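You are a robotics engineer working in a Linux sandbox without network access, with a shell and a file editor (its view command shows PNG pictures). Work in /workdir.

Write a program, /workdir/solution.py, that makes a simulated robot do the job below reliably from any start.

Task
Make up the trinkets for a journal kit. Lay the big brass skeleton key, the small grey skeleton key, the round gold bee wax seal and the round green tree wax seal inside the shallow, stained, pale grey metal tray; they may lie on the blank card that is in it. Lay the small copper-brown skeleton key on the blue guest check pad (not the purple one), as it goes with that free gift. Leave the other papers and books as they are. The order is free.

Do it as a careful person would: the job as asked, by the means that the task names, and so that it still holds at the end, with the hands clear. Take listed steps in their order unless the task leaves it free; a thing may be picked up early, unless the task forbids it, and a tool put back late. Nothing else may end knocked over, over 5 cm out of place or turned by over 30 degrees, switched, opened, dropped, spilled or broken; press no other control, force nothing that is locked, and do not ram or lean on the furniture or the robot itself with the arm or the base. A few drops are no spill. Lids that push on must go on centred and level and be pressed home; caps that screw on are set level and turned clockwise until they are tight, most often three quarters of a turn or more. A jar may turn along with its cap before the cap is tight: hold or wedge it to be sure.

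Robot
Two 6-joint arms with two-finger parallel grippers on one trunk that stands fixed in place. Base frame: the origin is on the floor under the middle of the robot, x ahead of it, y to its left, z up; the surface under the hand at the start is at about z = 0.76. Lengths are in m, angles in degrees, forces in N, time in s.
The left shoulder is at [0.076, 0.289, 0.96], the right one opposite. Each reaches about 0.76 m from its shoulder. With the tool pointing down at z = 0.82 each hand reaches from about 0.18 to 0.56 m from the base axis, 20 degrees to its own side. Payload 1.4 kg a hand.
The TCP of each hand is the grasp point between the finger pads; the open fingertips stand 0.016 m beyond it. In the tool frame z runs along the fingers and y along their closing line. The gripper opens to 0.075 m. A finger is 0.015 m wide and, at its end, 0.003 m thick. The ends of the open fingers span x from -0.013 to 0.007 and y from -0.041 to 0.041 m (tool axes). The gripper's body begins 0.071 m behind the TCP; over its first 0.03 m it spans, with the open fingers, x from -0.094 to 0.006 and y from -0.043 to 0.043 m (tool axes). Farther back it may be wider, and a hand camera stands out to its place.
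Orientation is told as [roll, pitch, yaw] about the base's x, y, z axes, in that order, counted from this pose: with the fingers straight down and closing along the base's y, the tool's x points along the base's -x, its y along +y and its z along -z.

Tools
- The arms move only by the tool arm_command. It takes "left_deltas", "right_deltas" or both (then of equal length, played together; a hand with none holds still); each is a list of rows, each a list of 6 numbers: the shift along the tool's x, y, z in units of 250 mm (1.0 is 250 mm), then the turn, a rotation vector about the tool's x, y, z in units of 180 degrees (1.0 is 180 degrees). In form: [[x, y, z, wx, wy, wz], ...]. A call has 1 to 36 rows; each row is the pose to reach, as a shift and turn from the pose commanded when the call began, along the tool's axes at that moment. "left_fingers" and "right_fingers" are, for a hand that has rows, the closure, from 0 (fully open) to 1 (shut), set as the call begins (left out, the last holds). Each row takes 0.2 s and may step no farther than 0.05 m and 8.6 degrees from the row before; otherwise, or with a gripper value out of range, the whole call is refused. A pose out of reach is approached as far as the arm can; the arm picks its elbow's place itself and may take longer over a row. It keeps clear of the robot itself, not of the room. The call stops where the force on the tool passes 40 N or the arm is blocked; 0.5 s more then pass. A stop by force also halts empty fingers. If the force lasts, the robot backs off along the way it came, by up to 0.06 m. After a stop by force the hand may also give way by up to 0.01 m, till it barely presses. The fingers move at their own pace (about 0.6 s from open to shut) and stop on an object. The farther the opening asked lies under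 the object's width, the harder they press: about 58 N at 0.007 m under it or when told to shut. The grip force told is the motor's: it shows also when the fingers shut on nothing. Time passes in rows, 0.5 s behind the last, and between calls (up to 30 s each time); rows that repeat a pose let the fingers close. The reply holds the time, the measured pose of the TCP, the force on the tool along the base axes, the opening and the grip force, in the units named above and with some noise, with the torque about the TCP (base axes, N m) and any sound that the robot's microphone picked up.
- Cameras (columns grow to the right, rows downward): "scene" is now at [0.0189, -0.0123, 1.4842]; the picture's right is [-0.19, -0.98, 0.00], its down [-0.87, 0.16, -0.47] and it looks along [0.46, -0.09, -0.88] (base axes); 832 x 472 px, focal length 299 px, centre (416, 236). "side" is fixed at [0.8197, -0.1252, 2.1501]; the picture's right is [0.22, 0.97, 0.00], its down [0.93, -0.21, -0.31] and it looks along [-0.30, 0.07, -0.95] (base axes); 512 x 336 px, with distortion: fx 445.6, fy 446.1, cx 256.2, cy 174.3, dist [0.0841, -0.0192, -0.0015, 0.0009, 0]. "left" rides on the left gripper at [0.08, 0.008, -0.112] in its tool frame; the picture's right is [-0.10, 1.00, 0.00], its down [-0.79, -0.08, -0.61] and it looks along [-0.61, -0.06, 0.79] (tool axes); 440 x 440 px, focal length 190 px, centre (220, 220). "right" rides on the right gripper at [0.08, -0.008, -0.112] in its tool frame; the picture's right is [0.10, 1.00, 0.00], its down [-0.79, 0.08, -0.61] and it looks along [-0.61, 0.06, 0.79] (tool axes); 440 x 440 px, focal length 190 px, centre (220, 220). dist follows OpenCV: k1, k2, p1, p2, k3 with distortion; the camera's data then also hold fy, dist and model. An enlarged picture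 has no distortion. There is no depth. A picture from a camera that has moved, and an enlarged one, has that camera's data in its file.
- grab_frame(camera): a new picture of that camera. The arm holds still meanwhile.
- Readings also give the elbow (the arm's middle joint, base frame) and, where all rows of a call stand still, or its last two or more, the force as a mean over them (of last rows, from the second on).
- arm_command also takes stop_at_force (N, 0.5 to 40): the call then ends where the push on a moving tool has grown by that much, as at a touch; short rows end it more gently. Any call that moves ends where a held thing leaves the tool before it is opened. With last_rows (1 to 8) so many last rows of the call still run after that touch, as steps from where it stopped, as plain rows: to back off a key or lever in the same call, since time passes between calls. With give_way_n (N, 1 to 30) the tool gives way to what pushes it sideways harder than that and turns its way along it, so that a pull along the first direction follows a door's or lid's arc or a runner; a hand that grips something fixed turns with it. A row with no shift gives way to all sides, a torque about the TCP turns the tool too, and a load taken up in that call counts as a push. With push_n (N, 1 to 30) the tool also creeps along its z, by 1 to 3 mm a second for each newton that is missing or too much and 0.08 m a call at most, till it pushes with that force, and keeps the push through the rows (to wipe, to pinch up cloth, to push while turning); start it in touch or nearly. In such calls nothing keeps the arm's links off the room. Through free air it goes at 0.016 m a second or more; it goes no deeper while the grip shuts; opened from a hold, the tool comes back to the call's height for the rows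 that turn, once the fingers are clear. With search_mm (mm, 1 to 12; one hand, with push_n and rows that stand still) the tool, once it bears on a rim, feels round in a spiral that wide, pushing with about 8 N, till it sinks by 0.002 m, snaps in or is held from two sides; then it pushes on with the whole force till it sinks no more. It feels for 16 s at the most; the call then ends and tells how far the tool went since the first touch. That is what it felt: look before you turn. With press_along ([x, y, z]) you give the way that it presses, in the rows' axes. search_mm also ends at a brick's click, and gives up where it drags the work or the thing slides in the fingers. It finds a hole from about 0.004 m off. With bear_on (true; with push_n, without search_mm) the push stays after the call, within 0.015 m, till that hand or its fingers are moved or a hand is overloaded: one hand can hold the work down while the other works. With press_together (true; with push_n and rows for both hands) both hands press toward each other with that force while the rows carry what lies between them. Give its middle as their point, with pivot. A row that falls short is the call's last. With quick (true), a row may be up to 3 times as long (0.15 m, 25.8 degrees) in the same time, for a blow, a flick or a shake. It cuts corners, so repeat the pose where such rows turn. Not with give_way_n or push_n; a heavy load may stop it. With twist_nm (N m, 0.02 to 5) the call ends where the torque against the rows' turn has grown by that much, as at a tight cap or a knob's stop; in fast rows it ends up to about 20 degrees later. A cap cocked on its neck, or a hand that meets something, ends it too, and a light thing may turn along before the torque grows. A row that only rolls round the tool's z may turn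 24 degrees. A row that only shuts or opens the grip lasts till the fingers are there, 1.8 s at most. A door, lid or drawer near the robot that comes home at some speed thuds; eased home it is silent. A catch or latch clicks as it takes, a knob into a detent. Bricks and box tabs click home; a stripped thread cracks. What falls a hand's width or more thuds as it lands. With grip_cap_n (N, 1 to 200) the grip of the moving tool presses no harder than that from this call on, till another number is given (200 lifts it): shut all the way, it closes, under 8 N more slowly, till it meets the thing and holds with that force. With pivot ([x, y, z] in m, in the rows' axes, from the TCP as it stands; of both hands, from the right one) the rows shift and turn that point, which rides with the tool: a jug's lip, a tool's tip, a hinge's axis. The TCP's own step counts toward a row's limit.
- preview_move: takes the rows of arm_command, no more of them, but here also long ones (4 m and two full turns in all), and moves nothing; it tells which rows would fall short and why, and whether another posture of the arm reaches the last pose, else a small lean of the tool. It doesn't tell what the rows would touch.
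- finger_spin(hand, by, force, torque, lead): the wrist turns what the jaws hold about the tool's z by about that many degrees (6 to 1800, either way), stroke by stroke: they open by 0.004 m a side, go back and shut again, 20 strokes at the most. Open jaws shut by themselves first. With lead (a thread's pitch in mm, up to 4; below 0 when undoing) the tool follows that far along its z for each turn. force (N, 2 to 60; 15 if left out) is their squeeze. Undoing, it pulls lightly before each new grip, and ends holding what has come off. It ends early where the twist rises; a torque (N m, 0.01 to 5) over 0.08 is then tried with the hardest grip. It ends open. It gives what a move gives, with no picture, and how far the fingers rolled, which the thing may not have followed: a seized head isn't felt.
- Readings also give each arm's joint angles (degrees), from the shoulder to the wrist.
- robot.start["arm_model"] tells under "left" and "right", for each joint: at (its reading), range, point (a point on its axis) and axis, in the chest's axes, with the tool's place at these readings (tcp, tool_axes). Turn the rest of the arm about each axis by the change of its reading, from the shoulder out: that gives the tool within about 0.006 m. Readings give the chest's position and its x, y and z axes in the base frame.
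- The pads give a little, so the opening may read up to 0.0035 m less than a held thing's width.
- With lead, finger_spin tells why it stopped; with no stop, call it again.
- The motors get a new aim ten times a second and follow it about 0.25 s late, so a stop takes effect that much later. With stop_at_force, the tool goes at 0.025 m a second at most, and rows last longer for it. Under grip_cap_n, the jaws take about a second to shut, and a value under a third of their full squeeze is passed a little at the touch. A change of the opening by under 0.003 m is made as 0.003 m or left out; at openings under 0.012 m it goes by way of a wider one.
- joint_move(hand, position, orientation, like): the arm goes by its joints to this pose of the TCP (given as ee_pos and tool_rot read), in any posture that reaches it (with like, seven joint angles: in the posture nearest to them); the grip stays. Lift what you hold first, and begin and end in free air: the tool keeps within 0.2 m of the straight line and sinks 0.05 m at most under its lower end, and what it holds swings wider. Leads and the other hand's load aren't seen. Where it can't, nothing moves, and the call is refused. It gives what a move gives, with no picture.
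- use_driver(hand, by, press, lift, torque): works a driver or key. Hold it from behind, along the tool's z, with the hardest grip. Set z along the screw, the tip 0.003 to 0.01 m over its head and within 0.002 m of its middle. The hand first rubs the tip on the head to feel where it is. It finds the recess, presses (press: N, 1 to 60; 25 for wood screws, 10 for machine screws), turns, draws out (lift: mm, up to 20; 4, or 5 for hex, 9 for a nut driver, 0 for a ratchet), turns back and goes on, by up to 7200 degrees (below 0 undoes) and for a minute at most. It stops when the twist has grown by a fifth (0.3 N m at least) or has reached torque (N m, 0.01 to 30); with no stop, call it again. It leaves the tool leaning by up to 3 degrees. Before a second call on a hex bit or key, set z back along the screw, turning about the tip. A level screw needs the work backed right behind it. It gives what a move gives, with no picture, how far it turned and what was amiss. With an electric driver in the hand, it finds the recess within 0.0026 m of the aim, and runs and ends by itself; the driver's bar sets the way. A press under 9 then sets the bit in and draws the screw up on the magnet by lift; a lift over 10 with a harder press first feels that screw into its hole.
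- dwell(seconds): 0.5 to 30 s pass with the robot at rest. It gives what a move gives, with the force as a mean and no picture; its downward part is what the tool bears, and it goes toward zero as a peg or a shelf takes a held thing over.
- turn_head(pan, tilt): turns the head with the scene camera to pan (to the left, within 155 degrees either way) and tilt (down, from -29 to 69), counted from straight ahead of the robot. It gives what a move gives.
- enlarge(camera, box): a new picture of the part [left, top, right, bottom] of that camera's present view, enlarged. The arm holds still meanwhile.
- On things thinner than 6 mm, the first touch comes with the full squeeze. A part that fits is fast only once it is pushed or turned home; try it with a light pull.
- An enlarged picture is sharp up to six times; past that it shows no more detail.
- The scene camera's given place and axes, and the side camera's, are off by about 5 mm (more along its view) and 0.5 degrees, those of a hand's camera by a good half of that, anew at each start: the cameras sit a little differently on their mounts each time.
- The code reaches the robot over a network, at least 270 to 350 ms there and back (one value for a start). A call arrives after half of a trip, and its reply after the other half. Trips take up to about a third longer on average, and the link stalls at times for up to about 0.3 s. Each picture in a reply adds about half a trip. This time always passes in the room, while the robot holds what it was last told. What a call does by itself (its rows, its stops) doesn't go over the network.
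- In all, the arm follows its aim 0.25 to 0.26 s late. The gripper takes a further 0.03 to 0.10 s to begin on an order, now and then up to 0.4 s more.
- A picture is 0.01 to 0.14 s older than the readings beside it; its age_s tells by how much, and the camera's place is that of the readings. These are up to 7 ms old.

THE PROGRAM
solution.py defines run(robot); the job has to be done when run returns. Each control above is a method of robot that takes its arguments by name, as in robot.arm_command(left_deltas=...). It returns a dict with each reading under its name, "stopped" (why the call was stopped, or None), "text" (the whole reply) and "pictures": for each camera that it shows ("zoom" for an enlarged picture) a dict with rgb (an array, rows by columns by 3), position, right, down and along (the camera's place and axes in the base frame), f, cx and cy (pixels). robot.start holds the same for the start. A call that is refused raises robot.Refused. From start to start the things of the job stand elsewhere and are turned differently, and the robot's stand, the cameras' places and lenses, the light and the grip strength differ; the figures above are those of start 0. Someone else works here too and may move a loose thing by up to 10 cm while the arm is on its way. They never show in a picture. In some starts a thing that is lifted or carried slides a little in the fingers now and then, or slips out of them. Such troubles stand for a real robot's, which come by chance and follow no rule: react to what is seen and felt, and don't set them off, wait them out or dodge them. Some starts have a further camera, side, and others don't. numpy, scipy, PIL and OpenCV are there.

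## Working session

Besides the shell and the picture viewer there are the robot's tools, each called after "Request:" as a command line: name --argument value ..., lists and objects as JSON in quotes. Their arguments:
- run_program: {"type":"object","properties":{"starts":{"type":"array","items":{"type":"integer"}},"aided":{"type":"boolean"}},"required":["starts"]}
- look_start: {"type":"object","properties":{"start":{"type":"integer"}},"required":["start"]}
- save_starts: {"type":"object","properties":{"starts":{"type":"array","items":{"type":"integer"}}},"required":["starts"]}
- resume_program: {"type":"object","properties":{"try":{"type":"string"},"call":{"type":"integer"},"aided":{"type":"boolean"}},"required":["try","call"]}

Start 0 reads:
time_s: 0.0
left_ee_pos: [0.3232, 0.0871, 0.9312]
left_tool_rot: [0.0, -0.5, -0.2]
left_force: [0.7, 0.3, 0.6]
left_ft_torque: [0.0, -0.01, 0.02]
left_finger_gap: 0.0751
left_finger_force: 0.2
left_joint angles: [34.9, 22.7, 0.0, 88.3, 68.6, 90.2, 34.6]
left_elbow: [0.1601, 0.23, 1.2041]
right_ee_pos: [0.3423, -0.1992, 0.9307]
right_tool_rot: [-0.1, -0.6, 0.0]
right_force: [-0.6, 0.3, 0.6]
right_ft_torque: [0.0, -0.02, -0.03]
right_finger_gap: 0.0751
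right_finger_force: 0.1
right_joint angles: [17.3, 15.5, 0.0, 98.0, 65.9, 90.3, 17.3]
right_elbow: [0.1461, -0.2731, 1.2139]
chest position: [0.0, -0.0002, 0.9599]
chest axes: [[1.0, 0.0, 0.0], [0.0, 1.0, 0.0], [0.0, 0.0, 1.0]]
head pan, tilt: [-10.8, 61.9]
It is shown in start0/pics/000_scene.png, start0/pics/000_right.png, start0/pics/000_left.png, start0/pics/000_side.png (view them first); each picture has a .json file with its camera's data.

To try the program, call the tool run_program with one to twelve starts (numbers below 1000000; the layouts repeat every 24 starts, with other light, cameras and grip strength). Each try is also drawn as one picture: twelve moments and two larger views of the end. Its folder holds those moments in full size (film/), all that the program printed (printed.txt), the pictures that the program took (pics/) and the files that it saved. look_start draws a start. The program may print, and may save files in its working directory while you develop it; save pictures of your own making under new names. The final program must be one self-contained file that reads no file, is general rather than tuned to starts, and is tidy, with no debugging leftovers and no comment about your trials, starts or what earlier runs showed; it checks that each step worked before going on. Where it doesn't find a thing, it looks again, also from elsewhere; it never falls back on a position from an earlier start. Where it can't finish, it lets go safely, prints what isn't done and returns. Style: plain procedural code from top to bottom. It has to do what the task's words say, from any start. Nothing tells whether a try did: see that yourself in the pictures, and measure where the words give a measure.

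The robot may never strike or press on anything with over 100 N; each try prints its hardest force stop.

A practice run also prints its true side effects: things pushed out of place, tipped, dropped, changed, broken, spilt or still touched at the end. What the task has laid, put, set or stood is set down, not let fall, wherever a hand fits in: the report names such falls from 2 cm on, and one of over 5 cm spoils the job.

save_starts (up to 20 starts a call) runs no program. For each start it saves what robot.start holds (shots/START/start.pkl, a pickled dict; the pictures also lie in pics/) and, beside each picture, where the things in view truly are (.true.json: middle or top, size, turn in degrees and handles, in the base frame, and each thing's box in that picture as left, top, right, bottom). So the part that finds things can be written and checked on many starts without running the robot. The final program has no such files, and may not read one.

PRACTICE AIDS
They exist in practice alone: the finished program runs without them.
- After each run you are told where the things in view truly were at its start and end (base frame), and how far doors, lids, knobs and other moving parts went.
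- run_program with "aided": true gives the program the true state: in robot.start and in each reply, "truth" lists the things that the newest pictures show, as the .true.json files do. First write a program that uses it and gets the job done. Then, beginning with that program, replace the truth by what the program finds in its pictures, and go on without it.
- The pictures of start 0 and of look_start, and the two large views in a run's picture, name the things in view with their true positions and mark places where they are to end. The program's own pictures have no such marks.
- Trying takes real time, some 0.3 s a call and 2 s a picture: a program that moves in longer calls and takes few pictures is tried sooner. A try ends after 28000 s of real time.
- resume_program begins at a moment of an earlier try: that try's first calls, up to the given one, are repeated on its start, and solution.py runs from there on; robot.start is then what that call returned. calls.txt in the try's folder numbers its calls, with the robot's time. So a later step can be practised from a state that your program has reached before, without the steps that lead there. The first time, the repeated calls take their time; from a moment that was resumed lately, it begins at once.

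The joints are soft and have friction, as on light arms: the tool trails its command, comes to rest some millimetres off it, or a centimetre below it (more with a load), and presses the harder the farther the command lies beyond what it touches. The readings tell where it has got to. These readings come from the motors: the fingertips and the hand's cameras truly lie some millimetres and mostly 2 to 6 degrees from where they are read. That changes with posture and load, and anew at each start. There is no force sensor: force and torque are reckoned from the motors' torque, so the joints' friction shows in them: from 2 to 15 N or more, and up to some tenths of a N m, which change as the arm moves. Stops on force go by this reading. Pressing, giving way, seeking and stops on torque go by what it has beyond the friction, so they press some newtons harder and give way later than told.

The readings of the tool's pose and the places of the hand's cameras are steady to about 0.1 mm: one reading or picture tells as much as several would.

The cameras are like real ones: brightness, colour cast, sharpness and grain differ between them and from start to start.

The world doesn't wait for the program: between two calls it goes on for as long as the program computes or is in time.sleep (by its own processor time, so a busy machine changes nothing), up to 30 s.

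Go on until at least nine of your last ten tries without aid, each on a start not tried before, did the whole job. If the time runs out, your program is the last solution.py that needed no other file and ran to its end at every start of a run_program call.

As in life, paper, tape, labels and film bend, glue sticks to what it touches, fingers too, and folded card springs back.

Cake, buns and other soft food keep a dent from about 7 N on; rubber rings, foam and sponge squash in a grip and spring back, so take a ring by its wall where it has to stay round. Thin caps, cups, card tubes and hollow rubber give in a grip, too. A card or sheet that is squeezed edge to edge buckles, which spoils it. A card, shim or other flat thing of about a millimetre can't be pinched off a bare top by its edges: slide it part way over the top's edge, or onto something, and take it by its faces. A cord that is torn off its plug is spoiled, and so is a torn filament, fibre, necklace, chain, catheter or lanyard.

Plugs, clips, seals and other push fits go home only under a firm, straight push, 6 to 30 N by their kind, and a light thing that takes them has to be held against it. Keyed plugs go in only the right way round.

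```bash
cd /workdir; ls -laR . | head -50; cat start0/pics/*.json; nproc; python3 -V; pip list 2>/dev/null
```

```text
.:
total 16
drwxr-xr-x  4 agent agent 4096 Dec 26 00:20 .
drwxr-xr-x 22 root  root  4096 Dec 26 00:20 ..
drwxr-xr-x  2 agent agent 4096 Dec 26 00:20 pics
drwxr-xr-x  3 agent agent 4096 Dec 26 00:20 start0

./pics:
total 8
drwxr-xr-x 2 agent agent 4096 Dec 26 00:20 .
drwxr-xr-x 4 agent agent 4096 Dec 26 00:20 ..

./start0:
total 12
drwxr-xr-x 3 agent agent 4096 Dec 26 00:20 .
drwxr-xr-x 4 agent agent 4096 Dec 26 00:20 ..
drwxr-xr-x 2 agent agent 4096 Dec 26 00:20 pics

./start0/pics:
total 1476
drwxr-xr-x 2 agent agent   4096 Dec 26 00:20 .
drwxr-xr-x 3 agent agent   4096 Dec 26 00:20 ..
-rw-r--r-- 1 agent agent    200 Jan  1  1970 000_left.json
-rw-r--r-- 1 agent agent 266351 Jan  1  1970 000_left.png
-rw-r--r-- 1 agent agent    199 Jan  1  1970 000_right.json
-rw-r--r-- 1 agent agent 318040 Jan  1  1970 000_right.png
-rw-r--r-- 1 agent agent    198 Jan  1  1970 000_scene.json
-rw-r--r-- 1 agent agent 616795 Jan  1  1970 000_scene.png
-rw-r--r-- 1 agent agent    277 Jan  1  1970 000_side.json
-rw-r--r-- 1 agent agent 276647 Jan  1  1970 000_side.png
{"position": [0.2421, 0.0952, 1.0426], "right": [0.1018, 0.9948, -0.0023], "down": [0.7816, -0.0786, 0.6189], "along": [0.6155, -0.0648, -0.7855], "f": 190.0, "cx": 220.0, "cy": 220.0, "age_s": 0.026}{"position": [0.2617, -0.2072, 1.0417], "right": [-0.0968, 0.9953, -0.0051], "down": [0.7812, 0.0791, 0.6193], "along": [0.6168, 0.056, -0.7852], "f": 190.0, "cx": 220.0, "cy": 220.0, "age_s": 0.043}{"position": [0.0189, -0.0123, 1.4842], "right": [-0.1869, -0.9824, 0.0], "down": [-0.8666, 0.1649, -0.471], "along": [0.4627, -0.088, -0.8822], "f": 298.7, "cx": 416.0, "cy": 236.0, "age_s": 0.031}{"position": [0.8197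, -0.1252, 2.1501], "right": [0.2229, 0.9748, 0.0], "down": [0.9267, -0.2119, -0.3103], "along": [-0.3025, 0.0692, -0.9506], "f": 445.6, "cx": 256.2, "cy": 174.3, "fy": 446.1, "dist": [0.0841, -0.0192, -0.0015, 0.0009, 0], "model": "radial", "age_s": 0.037}2
Python 3.13.15
```

View /workdir/start0/pics/000_scene.png

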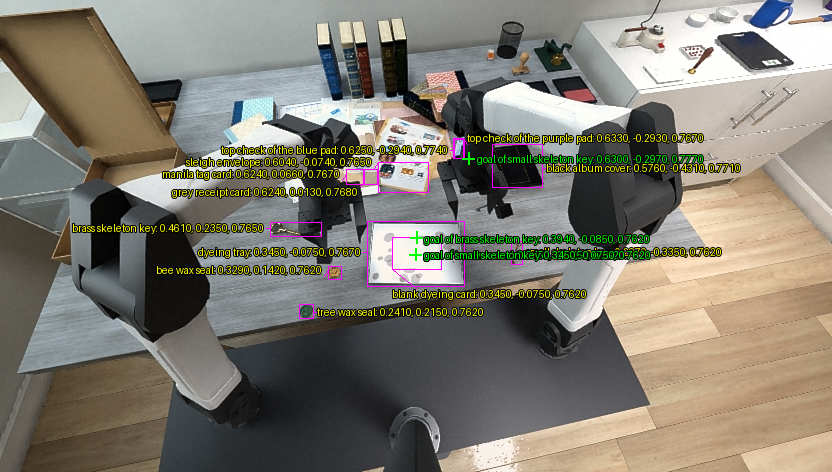

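View /workdir/start0/pics/000_right.png

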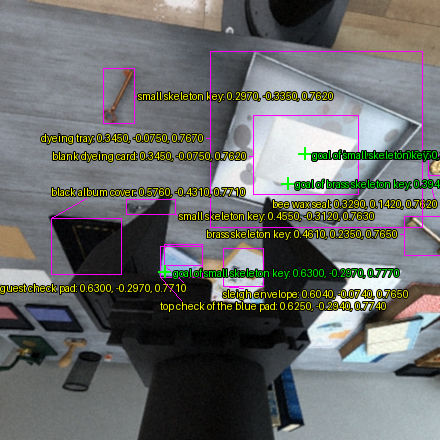

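View /workdir/start0/pics/000_left.png

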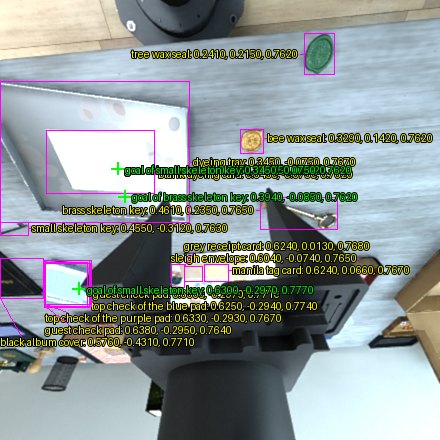

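View /workdir/start0/pics/000_side.png

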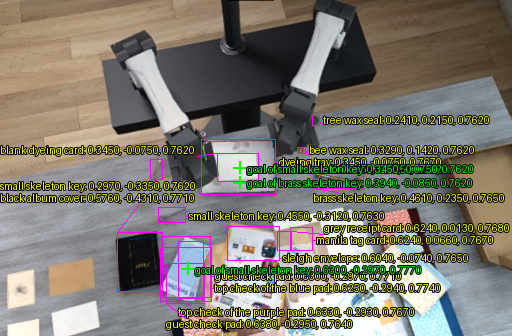

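Request:
save_starts --starts '[0,1,2,3,4,5,6,7,8,9,10,11]'

```text
shots/0: start.pkl, pics/000_scene.true.json, pics/000_right.true.json, pics/000_left.true.json, pics/000_side.true.json
shots/1: start.pkl, pics/000_scene.true.json, pics/000_right.true.json, pics/000_left.true.json, pics/000_side.true.json
shots/2: start.pkl, pics/000_scene.true.json, pics/000_right.true.json, pics/000_left.true.json, pics/000_side.true.json
shots/3: start.pkl, pics/000_scene.true.json, pics/000_right.true.json, pics/000_left.true.json, pics/000_side.true.json
shots/4: start.pkl, pics/000_scene.true.json, pics/000_right.true.json, pics/000_left.true.json, pics/000_side.true.json
shots/5: start.pkl, pics/000_scene.true.json, pics/000_right.true.json, pics/000_left.true.json, pics/000_side.true.json
shots/6: start.pkl, pics/000_scene.true.json, pics/000_right.true.json, pics/000_left.true.json, pics/000_side.true.json
shots/7: start.pkl, pics/000_scene.true.json, pics/000_right.true.json, pics/000_left.true.json, pics/000_side.true.json
shots/8: start.pkl, pics/000_scene.true.json, pics/000_right.true.json, pics/000_left.true.json, pics/000_side.true.json
shots/9: start.pkl, pics/000_scene.true.json, pics/000_right.true.json, pics/000_left.true.json, pics/000_side.true.json
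shots/10: start.pkl, pics/000_scene.true.json, pics/000_right.true.json, pics/000_left.true.json, pics/000_side.true.json
shots/11: start.pkl, pics/000_scene.true.json, pics/000_right.true.json, pics/000_left.true.json, pics/000_side.true.json
```

```bash
cd /workdir; ls -R shots/0; cat shots/0/pics/000_scene.true.json; echo; cat shots/0/pics/000_side.true.json; python3 -c "
import pickle
d=pickle.load(open('shots/0/start.pkl','rb'))
for k,v in d.items():
    if k=='pictures':
        for c,p in v.items(): print(c,{a:(b.shape if a=='rgb' else b) for a,b in p.items()})
    else: print(repr(k),v)
"; python3 -c "
import numpy, scipy, cv2, PIL; print(numpy.__version__, scipy.__version__, cv2.__version__, PIL.__version__)"; python3 -c "import matplotlib"; python3 -c "import torch"; python3 -c "import sklearn"; free -g
```

```text
shots/0:
pics
start.pkl

shots/0/pics:
000_left.json
000_left.png
000_left.true.json
000_right.json
000_right.png
000_right.true.json
000_scene.json
000_scene.png
000_scene.true.json
000_side.json
000_side.png
000_side.true.json
{"time_s": 0.0, "things": [{"name": "brass skeleton key", "centre": [0.461, 0.235, 0.765], "size": [0.163, 0.043, 0.01], "yaw": 64.0, "tilt": 0, "foot_top_z": [0.76, 0.77], "box": [270, 222, 321, 236]}, {"name": "dyeing tray", "top": [0.345, -0.075, 0.762], "size": [0.236, 0.176], "yaw": -101.0}, {"name": "bee wax seal", "centre": [0.329, 0.142, 0.762], "size": [0.032, 0.032, 0.004], "yaw": -9.0, "tilt": 0, "foot_top_z": [0.76, 0.764], "box": [328, 266, 341, 279]}, {"name": "tree wax seal", "centre": [0.241, 0.215, 0.762], "size": [0.033, 0.032, 0.004], "yaw": 167.0, "tilt": 0, "foot_top_z": [0.76, 0.764], "box": [299, 304, 313, 318]}, {"name": "small skeleton key", "centre": [0.455, -0.312, 0.763], "size": [0.09, 0.025, 0.006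], "yaw": -77.0, "tilt": 0, "foot_top_z": [0.76, 0.766]}, {"name": "small skeleton key", "centre": [0.297, -0.335, 0.762], "size": [0.075, 0.019, 0.006], "yaw": -36.0, "tilt": 0, "foot_top_z": [0.759, 0.765], "box": [511, 241, 522, 264]}, {"name": "guest check pad", "centre": [0.63, -0.297, 0.771], "size": [0.085, 0.17, 0.006], "yaw": -126.0, "tilt": 1, "foot_top_z": [0.766, 0.775]}, {"name": "dyeing tray", "centre": [0.345, -0.075, 0.767], "size": [0.24, 0.18, 0.014], "yaw": -101.0, "tilt": 0, "foot_top_z": [0.76, 0.774], "box": [367, 221, 464, 286]}, {"name": "blank dyeing card", "centre": [0.345, -0.075, 0.762], "size": [0.127, 0.089, 0.0], "yaw": -98.0, "tilt": 0, "foot_top_z": [0.762, 0.762], "box": [392, 237, 441, 269]}, {"name": "sleigh envelope", "centre": [0.604, -0.074, 0.765], "size": [0.163, 0.08, 0.001], "yaw": -113.0, "tilt": 1, "foot_top_z": [0.763, 0.767], "box": [378, 162, 428, 192]}, {"name": "top check of the blue pad", "centre": [0.625, -0.294, 0.774], "moves": "turns", "axis": [0.59, 0.81, 0.01], "pivot": [0.69, -0.34, 0.773], "now": -0.0, "shut_open": [0.0, 170.0], "box": [454, 139, 464, 158]}, {"name": "manila tag card", "centre": [0.624, 0.066, 0.767], "size": [0.048, 0.066, 0.0], "yaw": -80.0, "tilt": 1, "foot_top_z": [0.766, 0.768], "box": [346, 169, 363, 184]}, {"name": "top check of the purple pad", "centre": [0.633, -0.293, 0.767], "moves": "turns", "axis": [0.43, 0.9, 0.01], "pivot": [0.705, -0.326, 0.767], "now": -0.0, "shut_open": [0.0, 170.0], "box": [453, 138, 463, 158]}, {"name": "grey receipt card", "centre": [0.624, 0.013, 0.768], "size": [0.038, 0.068, 0.0], "yaw": -92.0, "tilt": 1, "foot_top_z": [0.768, 0.769], "box": [364, 169, 377, 184]}, {"name": "guest check pad", "centre": [0.638, -0.295, 0.764], "size": [0.085, 0.17, 0.006], "yaw":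 -115.0, "tilt": 1, "foot_top_z": [0.76, 0.768]}, {"name": "black album cover", "centre": [0.576, -0.431, 0.771], "handles": [[0.579, -0.373, 0.771]], "moves": "turns", "axis": [1.0, -0.04, 0.0], "pivot": [0.574, -0.49, 0.771], "now": -0.0, "shut_open": [0.0, 178.0], "box": [492, 144, 542, 187]}]}
{"time_s": 0.0, "things": [{"name": "brass skeleton key", "centre": [0.461, 0.235, 0.765], "size": [0.163, 0.043, 0.01], "yaw": 64.0, "tilt": 0, "foot_top_z": [0.76, 0.77], "box": [313, 173, 363, 188]}, {"name": "dyeing tray", "top": [0.345, -0.075, 0.762], "size": [0.236, 0.176], "yaw": -101.0}, {"name": "bee wax seal", "centre": [0.329, 0.142, 0.762], "size": [0.032, 0.032, 0.004], "yaw": -9.0, "tilt": 0, "foot_top_z": [0.76, 0.764], "box": [297, 147, 305, 153]}, {"name": "tree wax seal", "centre": [0.241, 0.215, 0.762], "size": [0.033, 0.032, 0.004], "yaw": 167.0, "tilt": 0, "foot_top_z": [0.76, 0.764], "box": [312, 115, 319, 125]}, {"name": "small skeleton key", "centre": [0.455, -0.312, 0.763], "size": [0.09, 0.025, 0.006], "yaw": -77.0, "tilt": 0, "foot_top_z": [0.76, 0.766], "box": [158, 207, 185, 222]}, {"name": "small skeleton key", "centre": [0.297, -0.335, 0.762], "size": [0.075, 0.019, 0.006], "yaw": -36.0, "tilt": 0, "foot_top_z": [0.759, 0.765], "box": [150, 159, 162, 179]}, {"name": "guest check pad", "centre": [0.63, -0.297, 0.771], "size": [0.085, 0.17, 0.006], "yaw": -126.0, "tilt": 1, "foot_top_z": [0.766, 0.775], "box": [160, 247, 211, 301]}, {"name": "dyeing tray", "centre": [0.345, -0.075, 0.767], "size": [0.24, 0.18, 0.014], "yaw": -101.0, "tilt": 0, "foot_top_z": [0.76, 0.774], "box": [201, 139, 275, 194]}, {"name": "blank dyeing card", "centre": [0.345, -0.075, 0.762], "size": [0.127, 0.089, 0.0], "yaw": -98.0, "tilt": 0, "foot_top_z": [0.762, 0.762], "box":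 [217, 153, 258, 181]}, {"name": "sleigh envelope", "centre": [0.604, -0.074, 0.765], "size": [0.163, 0.08, 0.001], "yaw": -113.0, "tilt": 1, "foot_top_z": [0.763, 0.767], "box": [227, 226, 279, 260]}, {"name": "top check of the blue pad", "centre": [0.625, -0.294, 0.774], "moves": "turns", "axis": [0.59, 0.81, 0.01], "pivot": [0.69, -0.34, 0.773], "now": -0.0, "shut_open": [0.0, 170.0], "box": [162, 236, 210, 297]}, {"name": "manila tag card", "centre": [0.624, 0.066, 0.767], "size": [0.048, 0.066, 0.0], "yaw": -80.0, "tilt": 1, "foot_top_z": [0.766, 0.768], "box": [290, 227, 312, 250]}, {"name": "top check of the purple pad", "centre": [0.633, -0.293, 0.767], "moves": "turns", "axis": [0.43, 0.9, 0.01], "pivot": [0.705, -0.326, 0.767], "now": -0.0, "shut_open": [0.0, 170.0], "box": [178, 241, 203, 298]}, {"name": "grey receipt card", "centre": [0.624, 0.013, 0.768], "size": [0.038, 0.068, 0.0], "yaw": -92.0, "tilt": 1, "foot_top_z": [0.768, 0.769], "box": [277, 231, 291, 250]}, {"name": "guest check pad", "centre": [0.638, -0.295, 0.764], "size": [0.085, 0.17, 0.006], "yaw": -115.0, "tilt": 1, "foot_top_z": [0.76, 0.768], "box": [166, 263, 204, 303]}, {"name": "black album cover", "centre": [0.576, -0.431, 0.771], "handles": [[0.579, -0.373, 0.771]], "moves": "turns", "axis": [1.0, -0.04, 0.0], "pivot": [0.574, -0.49, 0.771], "now": -0.0, "shut_open": [0.0, 178.0], "box": [117, 232, 162, 291]}]}'stopped' None
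'text' time_s: 0.0
left_ee_pos: [0.3232, 0.0871, 0.9312]
left_tool_rot: [0.0, -0.5, -0.2]
left_force: [0.7, 0.3, 0.6]
left_ft_torque: [0.0, -0.01, 0.02]
left_finger_gap: 0.0751
left_finger_force: 0.2
left_joint angles: [34.9, 22.7, 0.0, 88.3, 68.6, 90.2, 34.6]
left_elbow: [0.1601, 0.23, 1.2041]
right_ee_pos: [0.3423, -0.1992, 0.9307]
right_tool_rot: [-0.1, -0.6, 0.0]
right_force: [-0.6, 0.3, 0.6]
right_ft_torque: [0.0, -0.02, -0.03]
right_finger_gap: 0.0751
right_finger_force: 0.1
right_joint angles: [17.3, 15.5, 0.0, 98.0, 65.9, 90.3, 17.3]
right_elbow: [0.1461, -0.2731, 1.2139]
chest position: [0.0, -0.0002, 0.9599]
chest axes: [[1.0, 0.0, 0.0], [0.0, 1.0, 0.0], [0.0, 0.0, 1.0]]
head pan, tilt: [-10.8, 61.9]
'time_s' 0.0
'left_ee_pos' [0.3232, 0.0871, 0.9312]
'left_tool_rot' [0.0, -0.5, -0.2]
'left_force' [0.7, 0.3, 0.6]
'left_ft_torque' [0.0, -0.01, 0.02]
'left_finger_gap' 0.0751
'left_finger_force' 0.2
'left_joint angles' [34.9, 22.7, 0.0, 88.3, 68.6, 90.2, 34.6]
'left_elbow' [0.1601, 0.23, 1.2041]
'right_ee_pos' [0.3423, -0.1992, 0.9307]
'right_tool_rot' [-0.1, -0.6, 0.0]
'right_force' [-0.6, 0.3, 0.6]
'right_ft_torque' [0.0, -0.02, -0.03]
'right_finger_gap' 0.0751
'right_finger_force' 0.1
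'right_joint angles' [17.3, 15.5, 0.0, 98.0, 65.9, 90.3, 17.3]
'right_elbow' [0.1461, -0.2731, 1.2139]
'chest position' [0.0, -0.0002, 0.9599]
'chest axes' [[1.0, 0.0, 0.0], [0.0, 1.0, 0.0], [0.0, 0.0, 1.0]]
'head pan, tilt' [-10.8, 61.9]
scene {'position': array([ 0.0189, -0.0123,  1.4842]), 'right': array([-0.1869, -0.9824,  0.    ]), 'down': array([-0.8666,  0.1649, -0.471 ]), 'along': array([ 0.4627, -0.088 , -0.8822]), 'f': 298.7, 'cx': 416.0, 'cy': 236.0, 'age_s': 0.031, 'rgb': (472, 832, 3)}
right {'position': array([ 0.2617, -0.2072,  1.0417]), 'right': array([-0.0968,  0.9953, -0.0051]), 'down': array([0.7812, 0.0791, 0.6193]), 'along': array([ 0.6168,  0.056 , -0.7852]), 'f': 190.0, 'cx': 220.0, 'cy': 220.0, 'age_s': 0.043, 'rgb': (440, 440, 3)}
left {'position': array([0.2421, 0.0952, 1.0426]), 'right': array([ 0.1018,  0.9948, -0.0023]), 'down': array([ 0.7816, -0.0786,  0.6189]), 'along': array([ 0.6155, -0.0648, -0.7855]), 'f': 190.0, 'cx': 220.0, 'cy': 220.0, 'age_s': 0.026, 'rgb': (440, 440, 3)}
side {'position': array([ 0.8197, -0.1252,  2.1501]), 'right': array([0.2229, 0.9748, 0.    ]), 'down': array([ 0.9267, -0.2119, -0.3103]), 'along': array([-0.3025,  0.0692, -0.9506]), 'f': 445.6, 'cx': 256.2, 'cy': 174.3, 'fy': 446.1, 'dist': array([ 0.0841, -0.0192, -0.0015,  0.0009,  0.    ]), 'model': 'radial', 'age_s': 0.037, 'rgb': (336, 512, 3)}
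'arm_model' {'left': {'at': [34.86, 22.65, 0.0, 88.34, 68.57, 90.24, 34.62], 'range': [[-148.0, 173.0], [-88.0, 118.0], [0.0, 0.0], [2.0, 175.0], [-88.0, 88.0], [2.0, 178.0], [-118.0, 118.0]], 'point': [[0.06, 0.3, -0.0409], [0.0764, 0.2885, 0.0], [0.0764, 0.2885, 0.0], [0.1598, 0.2304, 0.2436], [0.3652, 0.0874, 0.2119], [0.398, 0.0645, 0.1382], [0.3659, 0.0871, 0.1026]], 'axis': [[0.0, 0.0, -1.0], [0.5716, 0.8206, 0.0], [0.0, 0.0, 0.0], [0.5716, 0.8206, 0.0], [0.5716, 0.8206, 0.0], [0.8205, -0.5715, 0.0076], [-0.0086, 0.0008, 1.0]], 'slides': [False, False, False, False, False, False, False], 'tcp': [0.3231, 0.0872, -0.0288], 'tool_axes': [[-1.0, 0.0041, -0.0086], [0.0041, 1.0, -0.0008], [0.0086, -0.0008, -1.0]]}, 'right': {'at': [17.25, 15.5, 0.0, 98.03, 65.95, 90.25, 17.27], 'range': [[-148.0, 173.0], [-88.0, 118.0], [0.0, 0.0], [2.0, 175.0], [-88.0, 88.0], [2.0, 178.0], [-118.0, 118.0]], 'point': [[0.06, -0.3, -0.0409], [0.0791, -0.294, 0.0], [0.0791, -0.294, 0.0], [0.1465, -0.2731, 0.2544], [0.3839, -0.1994, 0.2116], [0.4222, -0.1875, 0.138], [0.3849, -0.1993, 0.1023]], 'axis': [[0.0, 0.0, 1.0], [-0.2965, 0.955, 0.0], [0.0, 0.0, 0.0], [-0.2965, 0.955, 0.0], [-0.2965, 0.955, 0.0], [-0.955, -0.2965, -0.0091], [0.01, -0.0015, -1.0]], 'slides': [False, False, False, False, False, False, False], 'tcp': [0.3422, -0.1995, -0.0291], 'tool_axes': [[-1.0, 0.0003, -0.01], [0.0003, 1.0, -0.0015], [0.01, -0.0015, -1.0]]}}
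2.3.5 1.16.1 4.12.0 12.3.0
               total        used        free      shared  buff/cache   available
Mem:               3           0           3           0           0           3
Swap:              0           0           0Traceback (most recent call last):
  File "<string>", line 1, in <module>
    import matplotlib
ModuleNotFoundError: No module named 'matplotlib'
Traceback (most recent call last):
  File "<string>", line 1, in <module>
    import torch
ModuleNotFoundError: No module named 'torch'
Traceback (most recent call last):
  File "<string>", line 1, in <module>
    import sklearn
ModuleNotFoundError: No module named 'sklearn'
```

```bash
cd /workdir; python3 -c "
import json,glob,pickle
for s in range(12):
    seen={}
    for f in glob.glob(f'shots/{s}/pics/*.true.json'):
        for t in json.load(open(f))['things']:
            if 'centre' in t and 'size' in t: seen[(t['name'],tuple(t['centre']))]=t
    d=pickle.load(open(f'shots/{s}/start.pkl','rb'))
    print('---',s,d['left_ee_pos'],d['right_ee_pos'],d['head pan, tilt'],d['pictures']['scene']['position'],d['pictures']['scene']['f'],d['pictures']['left']['f'],d['chest position'])
    for k in sorted(seen):
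        t=seen[k]
        if any(w in t['name'] for w in ['key','seal','tray','pad']): print('  ',t['name'],t['centre'],t['size'],t['yaw'],t['foot_top_z'])
"
python3 -c "
import cv2,numpy as np
ims=[cv2.imread(f'/workdir/shots/{s}/pics/000_scene.png') for s in range(12)]
for k in range(2):
    cv2.imwrite(f'/tmp/m{k}.png',np.vstack([np.hstack(ims[6*k+2*i:6*k+2*i+2]) for i in range(3)]))
"
```

```text
--- 0 [0.3232, 0.0871, 0.9312] [0.3423, -0.1992, 0.9307] [-10.8, 61.9] [ 0.0189 -0.0123  1.4842] 298.7 190.0 [0.0, -0.0002, 0.9599]
   bee wax seal [0.329, 0.142, 0.762] [0.032, 0.032, 0.004] -9.0 [0.76, 0.764]
   brass skeleton key [0.461, 0.235, 0.765] [0.163, 0.043, 0.01] 64.0 [0.76, 0.77]
   dyeing tray [0.345, -0.075, 0.767] [0.24, 0.18, 0.014] -101.0 [0.76, 0.774]
   guest check pad [0.63, -0.297, 0.771] [0.085, 0.17, 0.006] -126.0 [0.766, 0.775]
   guest check pad [0.638, -0.295, 0.764] [0.085, 0.17, 0.006] -115.0 [0.76, 0.768]
   small skeleton key [0.297, -0.335, 0.762] [0.075, 0.019, 0.006] -36.0 [0.759, 0.765]
   small skeleton key [0.455, -0.312, 0.763] [0.09, 0.025, 0.006] -77.0 [0.76, 0.766]
   tree wax seal [0.241, 0.215, 0.762] [0.033, 0.032, 0.004] 167.0 [0.76, 0.764]
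--- 1 [0.3202, 0.0919, 0.9312] [0.3781, -0.2682, 0.9302] [-17.3, 68.8] [ 0.0086 -0.017   1.4769] 377.5 190.0 [-0.0002, 0.0, 0.9599]
   bee wax seal [0.276, 0.14, 0.762] [0.032, 0.032, 0.004] -98.0 [0.76, 0.764]
   brass skeleton key [0.417, 0.231, 0.765] [0.163, 0.043, 0.01] -92.0 [0.76, 0.77]
   dyeing tray [0.28, -0.039, 0.767] [0.24, 0.18, 0.014] -160.0 [0.76, 0.774]
   guest check pad [0.58, -0.247, 0.771] [0.085, 0.17, 0.006] -126.0 [0.766, 0.775]
   guest check pad [0.588, -0.245, 0.764] [0.085, 0.17, 0.006] -115.0 [0.76, 0.768]
   small skeleton key [0.374, -0.365, 0.762] [0.075, 0.019, 0.006] 50.0 [0.759, 0.765]
   small skeleton key [0.409, -0.249, 0.763] [0.09, 0.025, 0.006] -125.0 [0.76, 0.766]
   tree wax seal [0.246, 0.184, 0.762] [0.033, 0.032, 0.004] -58.0 [0.76, 0.764]
--- 2 [0.2637, 0.4593, 1.0084] [0.3622, -0.1533, 0.9306] [17.1, 61.3] [0.0179 0.0197 1.485 ] 345.8 190.0 [0.0001, -0.0001, 0.96]
   bee wax seal [0.318, 0.254, 0.762] [0.032, 0.032, 0.004] -178.0 [0.76, 0.764]
   brass skeleton key [0.481, 0.231, 0.765] [0.163, 0.043, 0.01] -95.0 [0.76, 0.77]
   dyeing tray [0.365, -0.026, 0.767] [0.24, 0.18, 0.014] -152.0 [0.76, 0.774]
   guest check pad [0.63, -0.247, 0.771] [0.085, 0.17, 0.006] -126.0 [0.766, 0.775]
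   guest check pad [0.638, -0.245, 0.764] [0.085, 0.17, 0.006] -115.0 [0.76, 0.768]
   small skeleton key [0.254, -0.232, 0.762] [0.075, 0.019, 0.006] -137.0 [0.759, 0.765]
   small skeleton key [0.425, -0.239, 0.763] [0.09, 0.025, 0.006] 106.0 [0.76, 0.766]
   tree wax seal [0.267, 0.249, 0.762] [0.033, 0.032, 0.004] 67.0 [0.76, 0.764]
--- 3 [0.2699, 0.5792, 0.9319] [0.2693, -0.0426, 0.9308] [-0.4, 59.9] [ 2.2600e-02 -5.0000e-04  1.4866e+00] 319.2 190.0 [-0.0, 0.0002, 0.9598]
   bee wax seal [0.325, 0.238, 0.762] [0.032, 0.032, 0.004] 120.0 [0.76, 0.764]
   brass skeleton key [0.457, 0.311, 0.765] [0.163, 0.043, 0.01] -97.0 [0.76, 0.77]
   dyeing tray [0.362, 0.098, 0.767] [0.24, 0.18, 0.014] 3.0 [0.76, 0.774]
   guest check pad [0.63, -0.197, 0.771] [0.085, 0.17, 0.006] -126.0 [0.766, 0.775]
   guest check pad [0.638, -0.195, 0.764] [0.085, 0.17, 0.006] -115.0 [0.76, 0.768]
   small skeleton key [0.267, -0.225, 0.762] [0.075, 0.019, 0.006] 37.0 [0.759, 0.765]
   small skeleton key [0.415, -0.141, 0.763] [0.09, 0.025, 0.006] -104.0 [0.76, 0.766]
   tree wax seal [0.401, 0.442, 0.762] [0.033, 0.032, 0.004] -127.0 [0.76, 0.764]
--- 4 [0.2406, 0.4914, 0.9781] [0.2575, -0.0865, 1.007] [13.1, 60.6] [0.0215 0.0157 1.483 ] 384.7 190.0 [-0.0, -0.0, 0.96]
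   bee wax seal [0.292, 0.26, 0.762] [0.032, 0.032, 0.004] -36.0 [0.76, 0.764]
   brass skeleton key [0.405, 0.4, 0.765] [0.163, 0.043, 0.01] 155.0 [0.76, 0.77]
   dyeing tray [0.323, 0.031, 0.767] [0.24, 0.18, 0.014] -24.0 [0.76, 0.774]
   guest check pad [0.58, -0.197, 0.771] [0.085, 0.17, 0.006] -126.0 [0.766, 0.775]
   guest check pad [0.588, -0.195, 0.764] [0.085, 0.17, 0.006] -115.0 [0.76, 0.768]
   small skeleton key [0.279, -0.191, 0.763] [0.09, 0.025, 0.006] 164.0 [0.76, 0.766]
   small skeleton key [0.297, -0.283, 0.762] [0.075, 0.019, 0.006] 109.0 [0.759, 0.765]
   tree wax seal [0.355, 0.218, 0.762] [0.033, 0.032, 0.004] -81.0 [0.76, 0.764]
--- 5 [0.3063, 0.1351, 0.9993] [0.3015, -0.1409, 1.0046] [11.7, 58.1] [0.0231 0.0144 1.4887] 365.6 190.0 [-0.0001, 0.0001, 0.9598]
   bee wax seal [0.277, 0.19, 0.762] [0.032, 0.032, 0.004] -33.0 [0.76, 0.764]
   brass skeleton key [0.455, 0.2, 0.765] [0.163, 0.043, 0.01] 102.0 [0.76, 0.77]
   dyeing tray [0.382, -0.054, 0.767] [0.24, 0.18, 0.014] -61.0 [0.76, 0.774]
   guest check pad [0.63, -0.247, 0.771] [0.085, 0.17, 0.006] -126.0 [0.766, 0.775]
   guest check pad [0.638, -0.245, 0.764] [0.085, 0.17, 0.006] -115.0 [0.76, 0.768]
   small skeleton key [0.308, -0.252, 0.762] [0.075, 0.019, 0.006] 39.0 [0.759, 0.765]
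   small skeleton key [0.453, -0.265, 0.763] [0.09, 0.025, 0.006] 70.0 [0.76, 0.766]
   tree wax seal [0.376, 0.214, 0.762] [0.033, 0.032, 0.004] 92.0 [0.76, 0.764]
--- 6 [0.2645, 0.0647, 0.9962] [0.3501, -0.1842, 0.9308] [-17.2, 64.9] [ 0.0134 -0.0184  1.4808] 367.6 190.0 [-0.0001, 0.0001, 0.96]
   bee wax seal [0.421, 0.143, 0.762] [0.032, 0.032, 0.004] -38.0 [0.76, 0.764]
   brass skeleton key [0.463, 0.266, 0.765] [0.163, 0.043, 0.01] 109.0 [0.76, 0.77]
   dyeing tray [0.329, -0.09, 0.767] [0.24, 0.18, 0.014] -21.0 [0.76, 0.774]
   guest check pad [0.63, -0.297, 0.771] [0.085, 0.17, 0.006] -126.0 [0.766, 0.775]
   guest check pad [0.638, -0.295, 0.764] [0.085, 0.17, 0.006] -115.0 [0.76, 0.768]
   small skeleton key [0.297, -0.269, 0.762] [0.075, 0.019, 0.006] -41.0 [0.759, 0.765]
   small skeleton key [0.439, -0.354, 0.763] [0.09, 0.025, 0.006] -130.0 [0.76, 0.766]
   tree wax seal [0.318, 0.288, 0.762] [0.033, 0.032, 0.004] 171.0 [0.76, 0.764]
--- 7 [0.3093, 0.1275, 0.9877] [0.3042, -0.1367, 0.9648] [-8.8, 60.0] [ 0.0217 -0.0104  1.4865] 366.7 190.0 [0.0, -0.0001, 0.96]
   bee wax seal [0.277, 0.157, 0.762] [0.032, 0.032, 0.004] 3.0 [0.76, 0.764]
   brass skeleton key [0.431, 0.297, 0.765] [0.163, 0.043, 0.01] 171.0 [0.76, 0.77]
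   dyeing tray [0.363, -0.022, 0.767] [0.24, 0.18, 0.014] -153.0 [0.76, 0.774]
   guest check pad [0.63, -0.247, 0.771] [0.085, 0.17, 0.006] -126.0 [0.766, 0.775]
   guest check pad [0.638, -0.245, 0.764] [0.085, 0.17, 0.006] -115.0 [0.76, 0.768]
   small skeleton key [0.363, -0.242, 0.762] [0.075, 0.019, 0.006] 120.0 [0.759, 0.765]
   small skeleton key [0.43, -0.234, 0.763] [0.09, 0.025, 0.006] -102.0 [0.76, 0.766]
   tree wax seal [0.398, 0.227, 0.762] [0.033, 0.032, 0.004] -119.0 [0.76, 0.764]
--- 8 [0.2611, 0.4671, 0.989] [0.3118, -0.1175, 0.9651] [0.1, 58.2] [2.4600e-02 2.0000e-04 1.4886e+00] 390.2 190.0 [0.0, 0.0002, 0.96]
   bee wax seal [0.302, 0.247, 0.762] [0.032, 0.032, 0.004] 20.0 [0.76, 0.764]
   brass skeleton key [0.429, 0.236, 0.765] [0.163, 0.043, 0.01] -42.0 [0.76, 0.77]
   dyeing tray [0.368, -0.018, 0.767] [0.24, 0.18, 0.014] 107.0 [0.76, 0.774]
   guest check pad [0.63, -0.247, 0.771] [0.085, 0.17, 0.006] -126.0 [0.766, 0.775]
   guest check pad [0.638, -0.245, 0.764] [0.085, 0.17, 0.006] -115.0 [0.76, 0.768]
   small skeleton key [0.27, -0.277, 0.762] [0.075, 0.019, 0.006] 79.0 [0.759, 0.765]
   small skeleton key [0.361, -0.269, 0.763] [0.09, 0.025, 0.006] 27.0 [0.76, 0.766]
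   tree wax seal [0.459, 0.344, 0.762] [0.033, 0.032, 0.004] 56.0 [0.76, 0.764]
--- 9 [0.3263, 0.076, 0.9317] [0.3833, -0.238, 0.9302] [-20.5, 65.9] [ 0.0112 -0.0214  1.4798] 390.7 190.0 [0.0001, 0.0001, 0.96]
   bee wax seal [0.344, 0.142, 0.762] [0.032, 0.032, 0.004] 92.0 [0.76, 0.764]
   brass skeleton key [0.402, 0.274, 0.765] [0.163, 0.043, 0.01] -3.0 [0.76, 0.77]
   dyeing tray [0.305, -0.071, 0.767] [0.24, 0.18, 0.014] 93.0 [0.76, 0.774]
   guest check pad [0.58, -0.297, 0.771] [0.085, 0.17, 0.006] -126.0 [0.766, 0.775]
   guest check pad [0.588, -0.295, 0.764] [0.085, 0.17, 0.006] -115.0 [0.76, 0.768]
   small skeleton key [0.233, -0.352, 0.762] [0.075, 0.019, 0.006] -61.0 [0.759, 0.765]
   small skeleton key [0.333, -0.353, 0.763] [0.09, 0.025, 0.006] 98.0 [0.76, 0.766]
   tree wax seal [0.264, 0.093, 0.762] [0.033, 0.032, 0.004] 177.0 [0.76, 0.764]
--- 10 [0.2901, 0.4142, 0.9744] [0.3474, -0.2523, 0.9303] [3.5, 68.8] [0.0111 0.0036 1.4769] 323.9 190.0 [0.0001, -0.0002, 0.9599]
   bee wax seal [0.311, 0.055, 0.762] [0.032, 0.032, 0.004] 176.0 [0.76, 0.764]
   brass skeleton key [0.481, 0.152, 0.765] [0.163, 0.043, 0.01] 90.0 [0.76, 0.77]
   dyeing tray [0.305, -0.102, 0.767] [0.24, 0.18, 0.014] -85.0 [0.76, 0.774]
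   guest check pad [0.63, -0.297, 0.771] [0.085, 0.17, 0.006] -126.0 [0.766, 0.775]
   guest check pad [0.638, -0.295, 0.764] [0.085, 0.17, 0.006] -115.0 [0.76, 0.768]
   small skeleton key [0.269, -0.266, 0.762] [0.075, 0.019, 0.006] -159.0 [0.759, 0.765]
   small skeleton key [0.414, -0.321, 0.763] [0.09, 0.025, 0.006] -77.0 [0.76, 0.766]
   tree wax seal [0.282, 0.177, 0.762] [0.033, 0.032, 0.004] 131.0 [0.76, 0.764]
--- 11 [0.2658, 0.0645, 0.9995] [0.3271, -0.2215, 0.981] [-14.6, 61.4] [ 0.0186 -0.0169  1.4848] 359.1 190.0 [-0.0001, 0.0002, 0.9601]
   bee wax seal [0.346, 0.172, 0.762] [0.032, 0.032, 0.004] -24.0 [0.76, 0.764]
   brass skeleton key [0.449, 0.298, 0.765] [0.163, 0.043, 0.01] -46.0 [0.76, 0.77]
   dyeing tray [0.349, -0.069, 0.767] [0.24, 0.18, 0.014] 173.0 [0.76, 0.774]
   guest check pad [0.63, -0.297, 0.771] [0.085, 0.17, 0.006] -126.0 [0.766, 0.775]
   guest check pad [0.638, -0.295, 0.764] [0.085, 0.17, 0.006] -115.0 [0.76, 0.768]
   small skeleton key [0.314, -0.24, 0.762] [0.075, 0.019, 0.006] 177.0 [0.759, 0.765]
   small skeleton key [0.428, -0.261, 0.763] [0.09, 0.025, 0.006] -66.0 [0.76, 0.766]
   tree wax seal [0.258, 0.117, 0.762] [0.033, 0.032, 0.004] -167.0 [0.76, 0.764]
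```

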